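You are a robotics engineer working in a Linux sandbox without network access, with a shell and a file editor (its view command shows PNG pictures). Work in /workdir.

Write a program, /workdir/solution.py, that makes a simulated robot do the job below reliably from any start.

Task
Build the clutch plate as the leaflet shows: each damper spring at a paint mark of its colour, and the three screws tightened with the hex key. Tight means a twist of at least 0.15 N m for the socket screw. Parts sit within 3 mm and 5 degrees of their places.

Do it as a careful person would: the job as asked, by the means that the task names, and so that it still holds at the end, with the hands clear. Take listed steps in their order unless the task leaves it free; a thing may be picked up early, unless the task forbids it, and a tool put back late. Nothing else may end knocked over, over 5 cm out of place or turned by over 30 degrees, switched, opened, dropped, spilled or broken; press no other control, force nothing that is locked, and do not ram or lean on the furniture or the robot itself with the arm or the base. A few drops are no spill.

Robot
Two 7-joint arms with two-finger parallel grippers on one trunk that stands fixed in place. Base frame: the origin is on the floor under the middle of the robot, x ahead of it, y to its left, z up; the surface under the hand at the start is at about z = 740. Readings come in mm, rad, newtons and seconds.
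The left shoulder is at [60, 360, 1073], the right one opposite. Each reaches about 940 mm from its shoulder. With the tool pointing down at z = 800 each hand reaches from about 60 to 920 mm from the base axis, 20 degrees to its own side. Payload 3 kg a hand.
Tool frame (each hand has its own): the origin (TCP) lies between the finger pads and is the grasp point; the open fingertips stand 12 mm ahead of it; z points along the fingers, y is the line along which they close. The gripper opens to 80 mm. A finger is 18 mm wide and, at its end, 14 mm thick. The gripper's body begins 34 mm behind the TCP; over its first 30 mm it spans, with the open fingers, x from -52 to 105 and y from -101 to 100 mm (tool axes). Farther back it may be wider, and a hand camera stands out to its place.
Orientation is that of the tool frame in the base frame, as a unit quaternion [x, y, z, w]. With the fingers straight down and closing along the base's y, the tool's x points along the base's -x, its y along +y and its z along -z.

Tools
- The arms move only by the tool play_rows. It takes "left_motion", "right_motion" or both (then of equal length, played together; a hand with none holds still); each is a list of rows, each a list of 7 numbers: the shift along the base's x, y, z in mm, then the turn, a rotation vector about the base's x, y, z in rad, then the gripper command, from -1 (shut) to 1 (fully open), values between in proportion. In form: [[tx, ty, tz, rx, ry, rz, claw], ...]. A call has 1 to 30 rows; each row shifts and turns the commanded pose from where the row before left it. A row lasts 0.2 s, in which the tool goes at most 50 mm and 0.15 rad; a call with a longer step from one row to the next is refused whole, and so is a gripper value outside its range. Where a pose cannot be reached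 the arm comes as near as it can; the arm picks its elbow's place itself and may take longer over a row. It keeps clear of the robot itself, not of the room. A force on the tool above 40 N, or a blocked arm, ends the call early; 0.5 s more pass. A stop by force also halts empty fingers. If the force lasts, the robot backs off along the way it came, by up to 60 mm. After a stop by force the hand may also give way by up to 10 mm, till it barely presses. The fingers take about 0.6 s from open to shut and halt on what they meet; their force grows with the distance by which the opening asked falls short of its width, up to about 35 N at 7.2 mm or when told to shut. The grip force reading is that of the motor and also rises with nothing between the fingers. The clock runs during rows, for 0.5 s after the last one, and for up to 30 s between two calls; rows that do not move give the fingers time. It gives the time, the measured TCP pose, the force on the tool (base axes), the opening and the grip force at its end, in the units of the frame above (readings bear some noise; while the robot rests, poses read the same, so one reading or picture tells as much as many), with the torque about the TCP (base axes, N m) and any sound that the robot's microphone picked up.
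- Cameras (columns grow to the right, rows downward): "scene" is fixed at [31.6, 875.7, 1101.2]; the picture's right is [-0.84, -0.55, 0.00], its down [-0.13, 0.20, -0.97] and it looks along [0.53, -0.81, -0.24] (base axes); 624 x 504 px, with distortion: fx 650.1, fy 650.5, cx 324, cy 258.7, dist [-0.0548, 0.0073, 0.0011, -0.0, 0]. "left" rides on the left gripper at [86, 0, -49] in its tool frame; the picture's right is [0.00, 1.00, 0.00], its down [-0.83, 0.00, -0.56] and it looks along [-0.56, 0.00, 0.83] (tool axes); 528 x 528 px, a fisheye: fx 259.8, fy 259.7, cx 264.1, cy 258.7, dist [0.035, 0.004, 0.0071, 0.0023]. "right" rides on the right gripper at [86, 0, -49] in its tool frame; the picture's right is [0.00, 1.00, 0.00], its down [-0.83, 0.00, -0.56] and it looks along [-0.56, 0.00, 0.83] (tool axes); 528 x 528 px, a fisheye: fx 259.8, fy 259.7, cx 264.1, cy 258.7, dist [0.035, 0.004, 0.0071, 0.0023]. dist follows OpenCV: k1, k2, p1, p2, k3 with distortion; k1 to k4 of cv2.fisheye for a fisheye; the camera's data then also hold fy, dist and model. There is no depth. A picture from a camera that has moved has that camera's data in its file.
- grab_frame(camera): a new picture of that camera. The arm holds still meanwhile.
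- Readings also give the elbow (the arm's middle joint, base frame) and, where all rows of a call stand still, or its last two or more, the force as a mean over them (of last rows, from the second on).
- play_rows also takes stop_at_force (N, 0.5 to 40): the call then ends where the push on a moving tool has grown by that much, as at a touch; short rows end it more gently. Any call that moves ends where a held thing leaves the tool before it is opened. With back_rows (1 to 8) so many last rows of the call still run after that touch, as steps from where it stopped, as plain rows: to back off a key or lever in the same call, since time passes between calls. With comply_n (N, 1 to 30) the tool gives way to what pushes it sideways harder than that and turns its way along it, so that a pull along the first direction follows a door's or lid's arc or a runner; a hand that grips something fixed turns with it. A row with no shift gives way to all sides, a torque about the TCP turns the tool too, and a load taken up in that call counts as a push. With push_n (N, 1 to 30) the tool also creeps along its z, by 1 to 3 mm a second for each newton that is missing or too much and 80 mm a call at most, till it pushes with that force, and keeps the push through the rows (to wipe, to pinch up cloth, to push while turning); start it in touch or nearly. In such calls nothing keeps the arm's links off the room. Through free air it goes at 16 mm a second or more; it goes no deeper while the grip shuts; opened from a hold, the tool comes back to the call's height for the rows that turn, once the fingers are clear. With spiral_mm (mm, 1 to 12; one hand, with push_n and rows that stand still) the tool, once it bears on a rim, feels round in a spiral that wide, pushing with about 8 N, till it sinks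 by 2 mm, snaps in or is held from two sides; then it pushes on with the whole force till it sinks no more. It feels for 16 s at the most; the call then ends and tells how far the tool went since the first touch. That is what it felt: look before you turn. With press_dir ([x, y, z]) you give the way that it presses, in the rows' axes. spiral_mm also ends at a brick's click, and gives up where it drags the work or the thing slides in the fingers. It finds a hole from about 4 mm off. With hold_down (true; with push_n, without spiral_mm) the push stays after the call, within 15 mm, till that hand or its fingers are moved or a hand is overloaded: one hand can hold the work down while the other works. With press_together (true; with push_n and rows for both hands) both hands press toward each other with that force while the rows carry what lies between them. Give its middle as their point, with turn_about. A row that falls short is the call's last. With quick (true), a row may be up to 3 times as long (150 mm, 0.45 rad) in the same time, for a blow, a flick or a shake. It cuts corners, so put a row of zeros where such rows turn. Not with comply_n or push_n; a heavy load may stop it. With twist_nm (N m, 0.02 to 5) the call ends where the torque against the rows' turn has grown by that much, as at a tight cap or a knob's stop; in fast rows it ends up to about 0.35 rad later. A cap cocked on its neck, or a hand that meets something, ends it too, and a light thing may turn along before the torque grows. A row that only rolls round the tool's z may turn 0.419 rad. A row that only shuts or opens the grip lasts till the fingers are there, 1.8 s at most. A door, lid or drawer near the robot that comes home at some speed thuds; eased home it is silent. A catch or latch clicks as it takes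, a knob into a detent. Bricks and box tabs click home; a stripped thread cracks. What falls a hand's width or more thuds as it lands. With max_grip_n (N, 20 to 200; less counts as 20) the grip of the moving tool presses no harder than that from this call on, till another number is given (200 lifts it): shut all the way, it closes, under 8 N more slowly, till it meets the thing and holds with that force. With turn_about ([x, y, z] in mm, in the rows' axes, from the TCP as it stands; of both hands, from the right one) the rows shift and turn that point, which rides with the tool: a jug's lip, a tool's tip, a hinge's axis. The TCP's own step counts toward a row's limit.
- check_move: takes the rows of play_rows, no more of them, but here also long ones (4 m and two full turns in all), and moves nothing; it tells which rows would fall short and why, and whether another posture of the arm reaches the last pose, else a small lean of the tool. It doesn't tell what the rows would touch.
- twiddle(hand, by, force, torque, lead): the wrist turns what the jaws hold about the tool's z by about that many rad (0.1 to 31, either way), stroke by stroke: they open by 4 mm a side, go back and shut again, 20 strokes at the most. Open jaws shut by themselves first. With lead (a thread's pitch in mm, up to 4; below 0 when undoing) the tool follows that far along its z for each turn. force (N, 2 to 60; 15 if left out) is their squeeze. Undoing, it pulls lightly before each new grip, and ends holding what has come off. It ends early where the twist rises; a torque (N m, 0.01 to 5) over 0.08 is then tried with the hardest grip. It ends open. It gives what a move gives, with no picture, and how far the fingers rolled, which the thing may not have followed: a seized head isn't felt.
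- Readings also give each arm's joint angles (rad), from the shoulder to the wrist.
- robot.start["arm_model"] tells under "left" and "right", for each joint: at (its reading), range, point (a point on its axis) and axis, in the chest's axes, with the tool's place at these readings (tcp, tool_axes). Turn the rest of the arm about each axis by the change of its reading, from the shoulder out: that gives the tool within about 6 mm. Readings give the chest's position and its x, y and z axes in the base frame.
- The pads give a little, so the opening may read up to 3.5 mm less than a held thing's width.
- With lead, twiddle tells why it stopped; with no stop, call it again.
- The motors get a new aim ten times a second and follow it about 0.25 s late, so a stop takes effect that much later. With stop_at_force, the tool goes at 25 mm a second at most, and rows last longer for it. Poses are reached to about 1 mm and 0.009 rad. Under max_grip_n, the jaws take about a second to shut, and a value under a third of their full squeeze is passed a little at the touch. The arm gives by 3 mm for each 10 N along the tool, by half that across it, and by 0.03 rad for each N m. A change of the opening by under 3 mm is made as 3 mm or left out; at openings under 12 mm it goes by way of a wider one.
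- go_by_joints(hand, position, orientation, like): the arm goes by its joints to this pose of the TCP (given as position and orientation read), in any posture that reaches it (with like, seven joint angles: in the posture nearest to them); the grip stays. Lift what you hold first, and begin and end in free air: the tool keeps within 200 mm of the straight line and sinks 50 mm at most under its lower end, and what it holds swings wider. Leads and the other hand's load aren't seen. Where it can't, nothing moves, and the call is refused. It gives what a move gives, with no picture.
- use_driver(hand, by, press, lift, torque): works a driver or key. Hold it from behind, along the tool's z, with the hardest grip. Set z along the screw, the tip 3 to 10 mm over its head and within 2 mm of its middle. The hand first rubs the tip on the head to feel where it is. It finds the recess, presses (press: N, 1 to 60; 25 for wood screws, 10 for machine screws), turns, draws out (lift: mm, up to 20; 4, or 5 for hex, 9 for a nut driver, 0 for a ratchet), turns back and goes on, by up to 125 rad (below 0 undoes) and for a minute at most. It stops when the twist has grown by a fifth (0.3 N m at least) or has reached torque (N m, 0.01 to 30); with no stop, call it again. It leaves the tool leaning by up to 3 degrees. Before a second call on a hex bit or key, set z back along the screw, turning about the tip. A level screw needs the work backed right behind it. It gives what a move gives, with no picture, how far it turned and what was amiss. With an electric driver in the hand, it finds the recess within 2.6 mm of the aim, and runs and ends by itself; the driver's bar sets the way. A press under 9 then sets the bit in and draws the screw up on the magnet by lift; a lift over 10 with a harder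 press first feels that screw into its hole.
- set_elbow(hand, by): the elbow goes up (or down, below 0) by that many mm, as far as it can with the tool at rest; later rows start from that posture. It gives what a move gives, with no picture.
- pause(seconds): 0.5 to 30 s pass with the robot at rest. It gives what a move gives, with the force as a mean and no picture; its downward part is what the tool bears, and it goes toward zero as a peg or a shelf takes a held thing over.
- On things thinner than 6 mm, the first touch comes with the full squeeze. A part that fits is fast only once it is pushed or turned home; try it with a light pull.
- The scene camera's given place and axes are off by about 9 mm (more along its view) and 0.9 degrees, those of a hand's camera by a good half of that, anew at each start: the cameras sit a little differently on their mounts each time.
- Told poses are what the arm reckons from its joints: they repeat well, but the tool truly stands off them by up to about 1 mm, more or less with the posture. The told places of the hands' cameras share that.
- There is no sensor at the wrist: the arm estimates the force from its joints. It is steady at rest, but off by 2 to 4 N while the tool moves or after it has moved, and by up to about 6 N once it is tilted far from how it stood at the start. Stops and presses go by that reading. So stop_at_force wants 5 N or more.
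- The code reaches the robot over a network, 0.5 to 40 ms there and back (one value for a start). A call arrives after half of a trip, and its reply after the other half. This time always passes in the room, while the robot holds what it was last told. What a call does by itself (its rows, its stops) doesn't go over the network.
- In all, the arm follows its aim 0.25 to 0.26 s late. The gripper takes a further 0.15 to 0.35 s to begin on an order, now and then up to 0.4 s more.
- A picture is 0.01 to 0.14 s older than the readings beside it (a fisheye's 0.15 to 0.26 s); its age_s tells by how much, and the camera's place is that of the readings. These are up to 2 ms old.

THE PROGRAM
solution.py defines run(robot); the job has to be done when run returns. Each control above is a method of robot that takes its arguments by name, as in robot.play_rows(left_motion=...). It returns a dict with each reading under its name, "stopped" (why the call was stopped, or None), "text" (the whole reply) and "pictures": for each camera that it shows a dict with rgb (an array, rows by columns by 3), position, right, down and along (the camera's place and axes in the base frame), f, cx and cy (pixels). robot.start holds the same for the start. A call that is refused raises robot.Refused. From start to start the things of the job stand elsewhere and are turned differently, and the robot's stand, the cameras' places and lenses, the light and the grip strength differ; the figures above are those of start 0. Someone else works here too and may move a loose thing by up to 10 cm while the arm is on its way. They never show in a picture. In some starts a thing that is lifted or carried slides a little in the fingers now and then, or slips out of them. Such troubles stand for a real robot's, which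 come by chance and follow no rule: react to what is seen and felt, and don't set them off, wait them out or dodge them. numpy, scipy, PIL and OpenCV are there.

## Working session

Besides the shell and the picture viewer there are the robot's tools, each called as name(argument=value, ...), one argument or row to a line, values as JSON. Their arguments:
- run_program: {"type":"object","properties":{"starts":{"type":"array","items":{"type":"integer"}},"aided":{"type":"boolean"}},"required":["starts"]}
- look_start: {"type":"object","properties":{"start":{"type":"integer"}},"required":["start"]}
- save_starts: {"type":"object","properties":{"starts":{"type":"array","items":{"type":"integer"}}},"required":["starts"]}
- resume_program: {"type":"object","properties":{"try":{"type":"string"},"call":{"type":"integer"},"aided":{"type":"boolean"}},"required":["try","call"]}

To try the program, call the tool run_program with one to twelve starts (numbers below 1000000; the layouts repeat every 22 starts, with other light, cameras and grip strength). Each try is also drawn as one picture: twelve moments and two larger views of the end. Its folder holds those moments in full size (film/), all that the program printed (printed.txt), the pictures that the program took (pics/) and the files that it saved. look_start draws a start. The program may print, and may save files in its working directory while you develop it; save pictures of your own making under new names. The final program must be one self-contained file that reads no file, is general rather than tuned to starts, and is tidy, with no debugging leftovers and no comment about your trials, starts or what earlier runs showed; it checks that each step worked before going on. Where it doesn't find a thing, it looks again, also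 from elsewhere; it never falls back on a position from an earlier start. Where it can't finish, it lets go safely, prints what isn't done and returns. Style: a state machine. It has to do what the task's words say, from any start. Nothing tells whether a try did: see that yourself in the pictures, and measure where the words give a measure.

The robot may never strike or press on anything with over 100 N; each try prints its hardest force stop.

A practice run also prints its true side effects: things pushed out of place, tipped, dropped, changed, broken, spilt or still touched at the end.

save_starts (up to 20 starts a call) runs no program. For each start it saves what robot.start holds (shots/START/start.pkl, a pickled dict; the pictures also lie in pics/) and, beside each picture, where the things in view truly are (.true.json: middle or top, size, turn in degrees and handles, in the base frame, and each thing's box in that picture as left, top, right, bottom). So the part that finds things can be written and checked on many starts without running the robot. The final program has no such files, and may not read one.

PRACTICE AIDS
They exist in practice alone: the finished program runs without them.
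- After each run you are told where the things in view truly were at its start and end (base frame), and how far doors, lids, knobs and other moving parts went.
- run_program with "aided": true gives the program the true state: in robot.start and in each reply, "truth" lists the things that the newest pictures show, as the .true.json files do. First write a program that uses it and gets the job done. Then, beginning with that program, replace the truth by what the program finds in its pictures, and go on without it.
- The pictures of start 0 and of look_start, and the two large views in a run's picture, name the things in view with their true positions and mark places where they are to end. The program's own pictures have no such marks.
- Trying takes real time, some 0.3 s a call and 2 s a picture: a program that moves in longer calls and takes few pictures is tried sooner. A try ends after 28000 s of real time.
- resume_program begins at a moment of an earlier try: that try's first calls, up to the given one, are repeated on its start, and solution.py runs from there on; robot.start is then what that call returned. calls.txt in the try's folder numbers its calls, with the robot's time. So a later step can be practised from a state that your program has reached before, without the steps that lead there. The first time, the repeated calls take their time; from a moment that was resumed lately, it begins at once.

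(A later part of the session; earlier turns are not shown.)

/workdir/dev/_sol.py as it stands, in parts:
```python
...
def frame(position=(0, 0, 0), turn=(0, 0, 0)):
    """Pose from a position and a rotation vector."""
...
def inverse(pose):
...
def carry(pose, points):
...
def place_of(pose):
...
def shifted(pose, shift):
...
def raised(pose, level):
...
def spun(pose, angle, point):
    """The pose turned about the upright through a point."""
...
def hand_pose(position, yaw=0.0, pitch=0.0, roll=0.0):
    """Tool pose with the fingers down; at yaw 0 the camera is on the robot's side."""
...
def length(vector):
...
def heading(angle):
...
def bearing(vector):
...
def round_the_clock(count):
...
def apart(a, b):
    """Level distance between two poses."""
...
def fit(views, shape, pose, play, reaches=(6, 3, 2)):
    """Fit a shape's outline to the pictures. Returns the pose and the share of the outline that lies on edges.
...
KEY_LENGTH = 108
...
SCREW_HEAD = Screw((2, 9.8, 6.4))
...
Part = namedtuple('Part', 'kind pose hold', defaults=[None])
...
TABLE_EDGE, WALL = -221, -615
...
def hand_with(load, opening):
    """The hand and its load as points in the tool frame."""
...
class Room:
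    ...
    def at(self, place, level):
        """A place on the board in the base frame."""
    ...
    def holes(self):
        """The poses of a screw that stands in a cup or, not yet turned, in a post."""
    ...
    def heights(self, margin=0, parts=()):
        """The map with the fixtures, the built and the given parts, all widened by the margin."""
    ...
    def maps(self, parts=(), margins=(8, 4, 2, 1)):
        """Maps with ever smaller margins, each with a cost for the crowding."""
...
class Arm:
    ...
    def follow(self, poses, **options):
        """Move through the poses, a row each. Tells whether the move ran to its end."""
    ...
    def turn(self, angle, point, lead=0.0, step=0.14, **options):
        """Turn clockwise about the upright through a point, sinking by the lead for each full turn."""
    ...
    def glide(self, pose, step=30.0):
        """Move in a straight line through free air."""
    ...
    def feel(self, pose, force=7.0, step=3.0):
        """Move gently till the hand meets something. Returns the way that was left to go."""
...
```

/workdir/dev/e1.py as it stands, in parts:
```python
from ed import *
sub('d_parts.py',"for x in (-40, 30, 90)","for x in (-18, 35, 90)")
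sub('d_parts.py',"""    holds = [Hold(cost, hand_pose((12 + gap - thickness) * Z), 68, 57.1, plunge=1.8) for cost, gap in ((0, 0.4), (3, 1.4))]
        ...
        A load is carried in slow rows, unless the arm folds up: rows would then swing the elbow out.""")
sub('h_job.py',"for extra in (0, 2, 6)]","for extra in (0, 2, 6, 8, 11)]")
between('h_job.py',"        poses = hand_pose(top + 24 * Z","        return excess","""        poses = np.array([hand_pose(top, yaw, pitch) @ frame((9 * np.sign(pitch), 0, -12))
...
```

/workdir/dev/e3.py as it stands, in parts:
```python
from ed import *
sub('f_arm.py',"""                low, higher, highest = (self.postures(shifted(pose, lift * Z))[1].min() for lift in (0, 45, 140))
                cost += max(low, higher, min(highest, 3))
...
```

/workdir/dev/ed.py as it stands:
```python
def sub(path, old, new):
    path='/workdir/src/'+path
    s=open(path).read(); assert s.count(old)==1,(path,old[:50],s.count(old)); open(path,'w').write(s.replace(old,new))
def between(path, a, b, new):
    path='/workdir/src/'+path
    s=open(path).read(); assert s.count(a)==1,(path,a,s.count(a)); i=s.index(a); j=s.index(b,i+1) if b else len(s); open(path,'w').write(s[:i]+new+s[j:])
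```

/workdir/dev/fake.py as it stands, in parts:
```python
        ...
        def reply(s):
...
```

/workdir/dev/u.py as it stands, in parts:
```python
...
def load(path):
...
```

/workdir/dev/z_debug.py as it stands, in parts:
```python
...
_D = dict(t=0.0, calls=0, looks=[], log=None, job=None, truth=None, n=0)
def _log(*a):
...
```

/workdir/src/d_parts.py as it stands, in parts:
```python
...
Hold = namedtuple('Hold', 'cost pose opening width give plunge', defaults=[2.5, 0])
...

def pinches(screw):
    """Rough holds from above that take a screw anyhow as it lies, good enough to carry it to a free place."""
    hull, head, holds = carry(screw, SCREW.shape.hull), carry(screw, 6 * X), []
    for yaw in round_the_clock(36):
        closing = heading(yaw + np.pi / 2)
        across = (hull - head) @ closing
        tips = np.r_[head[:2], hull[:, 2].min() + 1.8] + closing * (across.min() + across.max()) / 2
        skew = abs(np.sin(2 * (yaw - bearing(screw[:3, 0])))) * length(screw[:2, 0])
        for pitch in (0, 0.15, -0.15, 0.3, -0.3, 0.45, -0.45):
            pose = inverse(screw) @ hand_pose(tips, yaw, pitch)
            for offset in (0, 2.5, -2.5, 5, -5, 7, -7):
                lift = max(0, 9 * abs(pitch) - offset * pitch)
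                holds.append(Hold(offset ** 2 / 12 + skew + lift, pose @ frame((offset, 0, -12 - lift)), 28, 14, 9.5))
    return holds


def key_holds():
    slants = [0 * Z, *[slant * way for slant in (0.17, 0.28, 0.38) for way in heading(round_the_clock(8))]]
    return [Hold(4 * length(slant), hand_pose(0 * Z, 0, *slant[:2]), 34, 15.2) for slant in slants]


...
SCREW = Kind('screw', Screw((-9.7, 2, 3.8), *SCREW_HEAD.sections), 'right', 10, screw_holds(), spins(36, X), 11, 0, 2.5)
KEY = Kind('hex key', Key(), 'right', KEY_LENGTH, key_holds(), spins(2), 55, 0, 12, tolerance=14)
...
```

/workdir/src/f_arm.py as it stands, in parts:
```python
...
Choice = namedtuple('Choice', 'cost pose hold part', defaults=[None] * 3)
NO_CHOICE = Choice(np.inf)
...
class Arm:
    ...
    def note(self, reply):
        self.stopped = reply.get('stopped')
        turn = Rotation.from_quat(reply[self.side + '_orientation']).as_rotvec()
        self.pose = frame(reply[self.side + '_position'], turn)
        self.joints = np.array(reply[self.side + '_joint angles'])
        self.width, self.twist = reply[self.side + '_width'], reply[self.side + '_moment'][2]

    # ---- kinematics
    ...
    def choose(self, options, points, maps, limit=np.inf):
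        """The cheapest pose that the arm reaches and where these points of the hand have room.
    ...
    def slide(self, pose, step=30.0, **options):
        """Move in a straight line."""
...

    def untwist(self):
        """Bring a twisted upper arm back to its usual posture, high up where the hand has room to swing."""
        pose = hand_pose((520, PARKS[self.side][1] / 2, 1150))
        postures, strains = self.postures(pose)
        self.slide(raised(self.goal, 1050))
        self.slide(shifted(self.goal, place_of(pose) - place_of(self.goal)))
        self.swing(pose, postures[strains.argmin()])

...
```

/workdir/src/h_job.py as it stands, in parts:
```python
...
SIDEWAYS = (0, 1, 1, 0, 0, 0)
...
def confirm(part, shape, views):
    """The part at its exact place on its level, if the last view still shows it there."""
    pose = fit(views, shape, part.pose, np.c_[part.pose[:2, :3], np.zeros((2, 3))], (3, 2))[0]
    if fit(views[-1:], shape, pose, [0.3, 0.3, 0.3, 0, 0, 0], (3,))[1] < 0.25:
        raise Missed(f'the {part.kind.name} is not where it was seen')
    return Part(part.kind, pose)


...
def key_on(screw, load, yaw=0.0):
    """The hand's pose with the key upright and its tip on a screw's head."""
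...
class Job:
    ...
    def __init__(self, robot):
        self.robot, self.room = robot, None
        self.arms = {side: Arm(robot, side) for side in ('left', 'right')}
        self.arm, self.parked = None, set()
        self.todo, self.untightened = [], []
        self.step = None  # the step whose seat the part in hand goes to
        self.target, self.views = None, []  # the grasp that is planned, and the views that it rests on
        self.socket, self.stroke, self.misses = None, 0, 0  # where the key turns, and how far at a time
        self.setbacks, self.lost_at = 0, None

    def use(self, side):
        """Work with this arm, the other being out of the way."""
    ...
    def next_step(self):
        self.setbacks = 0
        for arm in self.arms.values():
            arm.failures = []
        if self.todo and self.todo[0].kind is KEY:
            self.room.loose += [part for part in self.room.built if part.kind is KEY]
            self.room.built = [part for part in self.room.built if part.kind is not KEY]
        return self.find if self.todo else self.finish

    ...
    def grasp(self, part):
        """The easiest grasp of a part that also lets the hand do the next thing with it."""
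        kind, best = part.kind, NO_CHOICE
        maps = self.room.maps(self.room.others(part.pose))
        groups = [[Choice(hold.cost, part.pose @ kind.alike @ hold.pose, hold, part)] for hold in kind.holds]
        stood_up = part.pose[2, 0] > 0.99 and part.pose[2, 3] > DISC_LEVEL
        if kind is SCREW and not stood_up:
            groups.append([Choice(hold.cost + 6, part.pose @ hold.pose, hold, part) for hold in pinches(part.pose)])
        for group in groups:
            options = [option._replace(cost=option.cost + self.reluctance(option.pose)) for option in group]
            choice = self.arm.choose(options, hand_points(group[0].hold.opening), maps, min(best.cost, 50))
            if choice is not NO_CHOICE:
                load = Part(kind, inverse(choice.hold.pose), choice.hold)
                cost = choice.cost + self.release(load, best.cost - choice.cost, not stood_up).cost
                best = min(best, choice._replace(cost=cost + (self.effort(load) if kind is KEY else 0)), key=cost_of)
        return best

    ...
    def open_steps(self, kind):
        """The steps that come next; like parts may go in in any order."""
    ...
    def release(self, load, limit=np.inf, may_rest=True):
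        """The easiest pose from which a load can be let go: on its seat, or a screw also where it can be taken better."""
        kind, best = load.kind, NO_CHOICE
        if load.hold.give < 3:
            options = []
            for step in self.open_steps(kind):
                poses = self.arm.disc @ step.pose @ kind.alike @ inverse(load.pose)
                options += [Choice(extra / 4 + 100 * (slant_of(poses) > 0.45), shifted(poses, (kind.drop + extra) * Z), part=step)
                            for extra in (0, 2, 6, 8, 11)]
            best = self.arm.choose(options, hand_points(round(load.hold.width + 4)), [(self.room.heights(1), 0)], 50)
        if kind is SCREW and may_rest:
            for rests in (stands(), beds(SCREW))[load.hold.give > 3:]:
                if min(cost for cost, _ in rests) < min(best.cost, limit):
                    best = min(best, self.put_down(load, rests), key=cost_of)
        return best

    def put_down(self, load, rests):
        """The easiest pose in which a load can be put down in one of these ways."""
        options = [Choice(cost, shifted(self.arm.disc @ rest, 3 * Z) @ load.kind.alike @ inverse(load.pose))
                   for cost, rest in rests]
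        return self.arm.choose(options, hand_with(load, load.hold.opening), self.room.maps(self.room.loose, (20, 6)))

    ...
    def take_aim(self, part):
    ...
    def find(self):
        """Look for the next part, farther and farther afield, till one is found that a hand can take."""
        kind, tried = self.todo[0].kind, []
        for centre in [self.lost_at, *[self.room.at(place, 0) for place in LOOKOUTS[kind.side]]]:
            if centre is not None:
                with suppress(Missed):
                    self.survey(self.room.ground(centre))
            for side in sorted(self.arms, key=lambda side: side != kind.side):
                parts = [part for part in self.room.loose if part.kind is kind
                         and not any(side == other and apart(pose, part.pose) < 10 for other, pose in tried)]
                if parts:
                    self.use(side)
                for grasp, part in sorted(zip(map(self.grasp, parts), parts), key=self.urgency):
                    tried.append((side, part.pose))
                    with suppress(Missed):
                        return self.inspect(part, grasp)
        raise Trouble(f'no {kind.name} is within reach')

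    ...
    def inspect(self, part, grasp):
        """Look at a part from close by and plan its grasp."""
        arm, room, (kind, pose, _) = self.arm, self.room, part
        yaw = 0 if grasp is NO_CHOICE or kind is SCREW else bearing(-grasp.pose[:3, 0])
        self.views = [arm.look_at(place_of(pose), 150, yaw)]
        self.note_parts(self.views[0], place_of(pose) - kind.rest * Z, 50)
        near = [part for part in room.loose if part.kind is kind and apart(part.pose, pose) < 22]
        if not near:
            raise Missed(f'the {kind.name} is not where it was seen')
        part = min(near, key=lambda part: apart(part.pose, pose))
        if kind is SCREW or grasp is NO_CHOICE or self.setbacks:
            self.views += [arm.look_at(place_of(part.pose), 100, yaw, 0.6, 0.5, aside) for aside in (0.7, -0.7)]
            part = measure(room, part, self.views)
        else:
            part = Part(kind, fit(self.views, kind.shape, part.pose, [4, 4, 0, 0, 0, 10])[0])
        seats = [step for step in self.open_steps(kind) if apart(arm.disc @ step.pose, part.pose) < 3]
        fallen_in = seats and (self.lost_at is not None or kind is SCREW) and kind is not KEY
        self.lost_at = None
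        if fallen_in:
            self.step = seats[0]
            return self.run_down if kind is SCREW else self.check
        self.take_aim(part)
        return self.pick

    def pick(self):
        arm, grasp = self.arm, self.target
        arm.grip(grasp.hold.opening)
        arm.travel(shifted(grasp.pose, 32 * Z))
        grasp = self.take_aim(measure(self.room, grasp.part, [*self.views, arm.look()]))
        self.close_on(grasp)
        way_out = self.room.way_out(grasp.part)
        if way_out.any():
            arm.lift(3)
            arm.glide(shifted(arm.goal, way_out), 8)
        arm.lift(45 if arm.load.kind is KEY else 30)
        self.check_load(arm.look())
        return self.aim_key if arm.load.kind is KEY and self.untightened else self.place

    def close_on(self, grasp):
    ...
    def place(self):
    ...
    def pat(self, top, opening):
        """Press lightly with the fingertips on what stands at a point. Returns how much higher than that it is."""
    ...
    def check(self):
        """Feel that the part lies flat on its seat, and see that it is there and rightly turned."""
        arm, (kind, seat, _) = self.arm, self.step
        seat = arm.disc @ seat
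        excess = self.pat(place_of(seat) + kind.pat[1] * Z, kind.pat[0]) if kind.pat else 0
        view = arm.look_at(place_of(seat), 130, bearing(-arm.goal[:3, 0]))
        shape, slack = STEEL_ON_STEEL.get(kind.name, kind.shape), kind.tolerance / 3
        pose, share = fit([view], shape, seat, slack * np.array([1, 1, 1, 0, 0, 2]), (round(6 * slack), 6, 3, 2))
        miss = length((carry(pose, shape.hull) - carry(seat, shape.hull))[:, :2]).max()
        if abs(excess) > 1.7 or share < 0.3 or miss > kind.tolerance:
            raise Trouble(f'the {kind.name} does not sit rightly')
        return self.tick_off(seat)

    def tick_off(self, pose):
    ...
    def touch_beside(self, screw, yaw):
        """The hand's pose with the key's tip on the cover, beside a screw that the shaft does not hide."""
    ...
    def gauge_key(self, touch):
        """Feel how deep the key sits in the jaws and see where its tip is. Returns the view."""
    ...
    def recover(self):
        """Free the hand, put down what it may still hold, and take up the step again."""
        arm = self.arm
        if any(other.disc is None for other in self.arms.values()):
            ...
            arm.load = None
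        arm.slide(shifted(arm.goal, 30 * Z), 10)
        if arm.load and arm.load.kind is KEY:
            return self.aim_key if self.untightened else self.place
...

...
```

```bash
cd /workdir/dev; cat > e4.py <<'E'
from ed import *
between('d_parts.py',"def pinches(screw):","def key_holds",'''def pinches(screw, pitch):
    """Rough holds from above that take a screw anyhow as it lies, good enough to carry it to a free place."""
    hull, head, holds = carry(screw, SCREW.shape.hull), carry(screw, 6 * X), []
    for yaw in round_the_clock(36):
        closing = heading(yaw + np.pi / 2)
        across = (hull - head) @ closing
        tips = np.r_[head[:2], hull[:, 2].min() + 1.8] + closing * (across.min() + across.max()) / 2
        skew = abs(np.sin(2 * (yaw - bearing(screw[:3, 0])))) * length(screw[:2, 0])
        pose = inverse(screw) @ hand_pose(tips, yaw, pitch)
        for offset in (0, 2.5, -2.5, 5, -5, 7, -7):
            lift = max(0, 9 * abs(pitch) - offset * pitch)
            holds.append(Hold(6 + offset ** 2 / 12 + skew + lift, pose @ frame((offset, 0, -12 - lift)), 28, 14, 9.5))
    return holds


''')
sub('h_job.py',"""            groups.append([Choice(hold.cost + 6, part.pose @ hold.pose, hold, part) for hold in pinches(part.pose)])
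""","""            groups += [[Choice(hold.cost, part.pose @ hold.pose, hold, part) for hold in pinches(part.pose, pitch)]
                       for pitch in (0, 0.15, -0.15, 0.3, -0.3, 0.45, -0.45)]
""")
sub('h_job.py',"""                if min(cost for cost, _ in rests) < min(best.cost, limit):
                    best = min(best, self.put_down(load, rests), key=cost_of)
""","""                if min(cost for cost, _ in rests) < min(best.cost, limit):
                    best = min(best, self.put_down(load, rests, min(best.cost, limit)), key=cost_of)
""")
sub('h_job.py',"def put_down(self, load, rests):","def put_down(self, load, rests, limit=np.inf):")
sub('h_job.py',"""        return self.arm.choose(options, hand_with(load, load.hold.opening), self.room.maps(self.room.loose, (20, 6)))""",
"""        maps = self.room.maps(self.room.loose, (20, 6))
        return self.arm.choose(options, hand_with(load, load.hold.opening), maps, limit)""")
sub('h_job.py',"for side in sorted(self.arms, key=lambda side: side != kind.side):","for side in sorted(self.arms, key=lambda side: (len(self.arms[side].failures) // 2, side != kind.side)):")
sub('h_job.py',"(3,))[1] < 0.25:","(3,))[1] < 0.18:")
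sub('h_job.py',"""        seats = [step for step in self.open_steps(kind) if apart(arm.disc @ step.pose, part.pose) < 3]
        fallen_in = seats and (self.lost_at is not None or kind is SCREW) and kind is not KEY
        self.lost_at = None
        if fallen_in:
            self.step = seats[0]
            return self.run_down if kind is SCREW else self.check
        self.take_aim(part)
        return self.pick
""","""        self.lost_at = None
        for step in self.open_steps(kind):
            seat = arm.disc @ step.pose
            if apart(seat, part.pose) < 3 and kind is not KEY:
                self.step = step
                if kind is SCREW:
                    return self.run_down
                if self.doubts < 2:
                    return self.check
                if part.pose[2, 3] < seat[2, 3] + 2 and self.grasp(part) is NO_CHOICE:
                    return self.tick_off(seat)
        self.take_aim(part)
        return self.pick
""")
sub('h_job.py',"""        if abs(excess) > 1.7 or share < 0.3 or miss > kind.tolerance:
            raise""","""        if abs(excess) > 1.7 or share < 0.15 or miss > kind.tolerance:
            raise""")
sub('h_job.py',"""        seat = arm.disc @ seat
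        excess = self.pat(""","""        seat = arm.disc @ seat
        self.doubts += 1
        excess = self.pat(""")
sub('h_job.py',"""        self.setbacks, self.lost_at = 0, None
""","""        self.setbacks, self.lost_at = 0, None
        self.doubts = 0  # how often the part has been checked since it was last taken
""")
sub('h_job.py',"""        self.setbacks = 0
        for arm in self.arms.values():""","""        self.setbacks = self.doubts = 0
        for arm in self.arms.values():""")
sub('h_job.py',"""        self.close_on(grasp)
""","""        self.close_on(grasp)
        self.doubts = 0
""")
sub('h_job.py',"""        arm.slide(shifted(arm.goal, 30 * Z), 10)
""","""        arm.raise_elbow()
        arm.slide(shifted(arm.goal, 30 * Z), 10)
""")
sub('f_arm.py',"""        self.width, self.twist = reply[self.side + '_width'], reply[self.side + '_moment'][2]
""","""        self.width, self.elbow = reply[self.side + '_width'], np.array(reply[self.side + '_elbow'])
""")
sub('f_arm.py',"""    def untwist(self):""","""    def raise_elbow(self):
        \"\"\"Draw the elbow up and away if it has swung towards the wall.\"\"\"
        if self.elbow[1] < self.room.at((0, WALL), 0)[1] + 130:
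            self.note(self.robot.set_elbow(hand=self.side, by=100))

    def untwist(self):""")
E
python3 e4.py; grep -n "\.twist" ../src/*.py; timeout 500 python3 t65.py 12 0 1 11 13 2
```

```text
12 [497.  70.] f1 h1 r1 r1 r3 y2 y2 y2 f5 p1 c0 s1(r4.4) s1(r4.4) s*32> s29> s13> s1(r4.4) t29
0 [547.  70.] f1 h0 r1 r1 r1 y1 y1 y1 f5 p1 c0 s1(r4.5) s29> s13> s1(r4.5) s*29> s29> s13> s1(r4.5) t40
1 [447. -80.] f2 h1 r1 r5 r1 y1 y2 y*1 f6 p5 c1 s7(r4.4) s11(r4.4) s*23> s12> s1(r4.5) t43
11 [597.  20.] f1 h0 r1 r1 r1 y1 y1 y1 f5 p1 c0 s4(r4.4) s23> s13> s1(r4.4) s*37> s13> s1(r4.4) t35
13 [447. -80.] f2 h1 r1 r1 r1 y1 y2 y3 f6 p5 c1 s11(r4.4) s*14> s1(r4.4) s*27> s13> s1(r4.5) t40
2 [747. -30.] f1 h1 r0 r2 r5 y1 y1 y2 f5 p1 c1 s1(r4.4) s1(r4.5) s23> s13> s2(l4.5) t28
```

```bash
cd /workdir/dev; cat > e5.py <<'E'
from ed import *
sub('h_job.py',"""            for side in sorted(self.arms, key=lambda side: (len(self.arms[side].failures) // 2, side != kind.side)):
""","""            first = self.arm.side if self.setbacks else kind.side
            for side in sorted(self.arms, key=lambda side: (len(self.arms[side].failures) // 2, side != first)):
""")
E
python3 e5.py; cat > hook_exp.txt <<'E'
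LEFT_FOR_KEY = 3.6
PATIENCE = 6
def experiment(job):
    arm, screw = job.arm, job.arm.disc @ job.untightened[0]
    rng = np.random.default_rng(int(arm.mount[0, 3] * 1e5)); rec = []
    tip = lambda: carry(arm.pose @ arm.load.pose, -KEY_LENGTH * Z)
    F = lambda: np.array(_D['reply'][arm.side + '_ft_force'])
    plan = [(s, r) for s in 'ABCDEF' for r in (0, 0.9, 1.8)] * 2
    plan = [plan[i] for i in rng.permutation(len(plan))]; sign = -1
    for n, (S, r) in enumerate(plan):
        T = [t for t in _D['truth'] if t['name'] == 'socket screw' and t['centre'][2] > 785]
        z = T[0]['centre'][2] if T else 796
        sign = 1 if z >= 798 else -1 if z <= 795 else -sign
        start, stroke = arm.stroke(key_on(screw, arm.load), job.room.heights(4))
        yaw = bearing((start @ arm.load.pose)[:3, 0]) - (max(stroke - 3, 0) if sign > 0 else min(2.8, stroke)) + rng.uniform(-.15, .15)
        view = job.gauge_key(job.touch_beside(screw, yaw))
        T = [(t['centre'], t['yaw']) for t in _D['truth'] if t['name'] == 'socket screw' and t['centre'][2] > 785]
        seen = fit([view], SCREW_HEAD, screw, SIDEWAYS, (4, 3, 2))[0]
        rim = key_on(shifted(seen, 5.3 * heading(rng.uniform(0, 7))), arm.load, yaw)
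        arm.glide(raised(arm.goal, rim[2, 3] + 4)); arm.glide(shifted(rim, 4 * Z)); arm.feel(shifted(rim, -4 * Z), 5, 1.5)
        top = tip()[2]; arm.lift(4)
        screw = shifted(screw, (top - 10 - screw[2, 3]) * Z)
        seen = fit([view], SCREW_HEAD, screw, SIDEWAYS, (4, 3, 2))[0]
        off = r * heading(rng.uniform(0, 7)); socket = shifted(seen, off); axis = place_of(socket)
        pose = key_on(socket, arm.load, yaw); ref = place_of(seen) + 10 * Z
        arm.glide(shifted(pose, 3 * Z)); e = dict(S=S, r=r, off=off, sign=sign, truth=T, top=top, seen=ref, yaw=yaw, load=arm.load.pose, steps=[('hover', tip() - ref, F())])
        note = lambda k: e['steps'].append((k, tip() - ref, F(), _D['t'], _D['reply']['text'][-400:] if k == 'spiral' else arm.stopped))
        arm.feel(shifted(pose, -6 * Z), 5, 1.5); note('feel')
        if S == 'E' and tip()[2] > top - 3:
            arm.follow([arm.goal] * 3, push_n=8, press_dir=[0, 0, -1], spiral_mm=2.5); arm.goal = arm.pose; axis = tip(); note('spiral')
        if S == 'F' and tip()[2] > top - 3:
            arm.follow([arm.goal] * 6, push_n=12, press_dir=[0, 0, -1]); note('press')
        for phase in range(2):
            if tip()[2] < top - 3.3: break
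            push, wob = dict(A=(3, 0), B=(8, 0), C=(3, 1.2), D=(6, 1.2), E=(3, 0), F=(3, 0))[S]
            k = 18 if wob else 13; w = wob * (1 + .5 * phase)
            poses = [shifted(spun(arm.goal, -sign * 1.3 * i / k, axis), w * min(1, i / 2, (k - i) / 2) * heading(i * .75 + phase)) for i in range(1, k + 1)]
            arm.follow(poses, push_n=push, press_dir=[0, 0, -1], twist_nm=0.3); note('twist')
        if tip()[2] > top - 4:
            arm.feel(shifted(arm.goal, (top - tip()[2] - 5) * Z), 6, 1.5); note('again')
        arm.turn(-0.12 * sign, axis); arm.glide(raised(arm.goal, pose[2, 3] + 9), 5)
        rec.append(e); pickle.dump(rec, open('exp.pkl', 'wb'))
    job.untightened = []
    arm.note(arm.robot.set_elbow(hand=arm.side, by=-40)); _log('elbow', arm.elbow, arm.joints)
    arm.note(arm.robot.set_elbow(hand=arm.side, by=100)); _log('elbow', arm.elbow, arm.joints)
    return job.place
def HOOK(job, state):
    if state.__name__ == 'next_step' and len(job.todo) == 15:
        k = int(round(job.room.disc[0, 3] / 50)) % 3
        job.todo = [job.todo[10], job.todo[11 + k], job.todo[14]]
    if state.__name__ == 'find' and job.todo[0].kind is SCREW and not job.setbacks:
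        job.room.loose = [Part(SCREW, p) for p in job.room.holes()[:3]]
    if state.__name__ == 'aim_key':
        if getattr(job, 'tried', 0): job.untightened = []; return job.place
        job.tried = 1
        def exp(): return experiment(job)
        return exp
    return state
E
cd ..; dev/mk.sh "$(cat dev/hook_exp.txt)"
```

```text
(no output)
```

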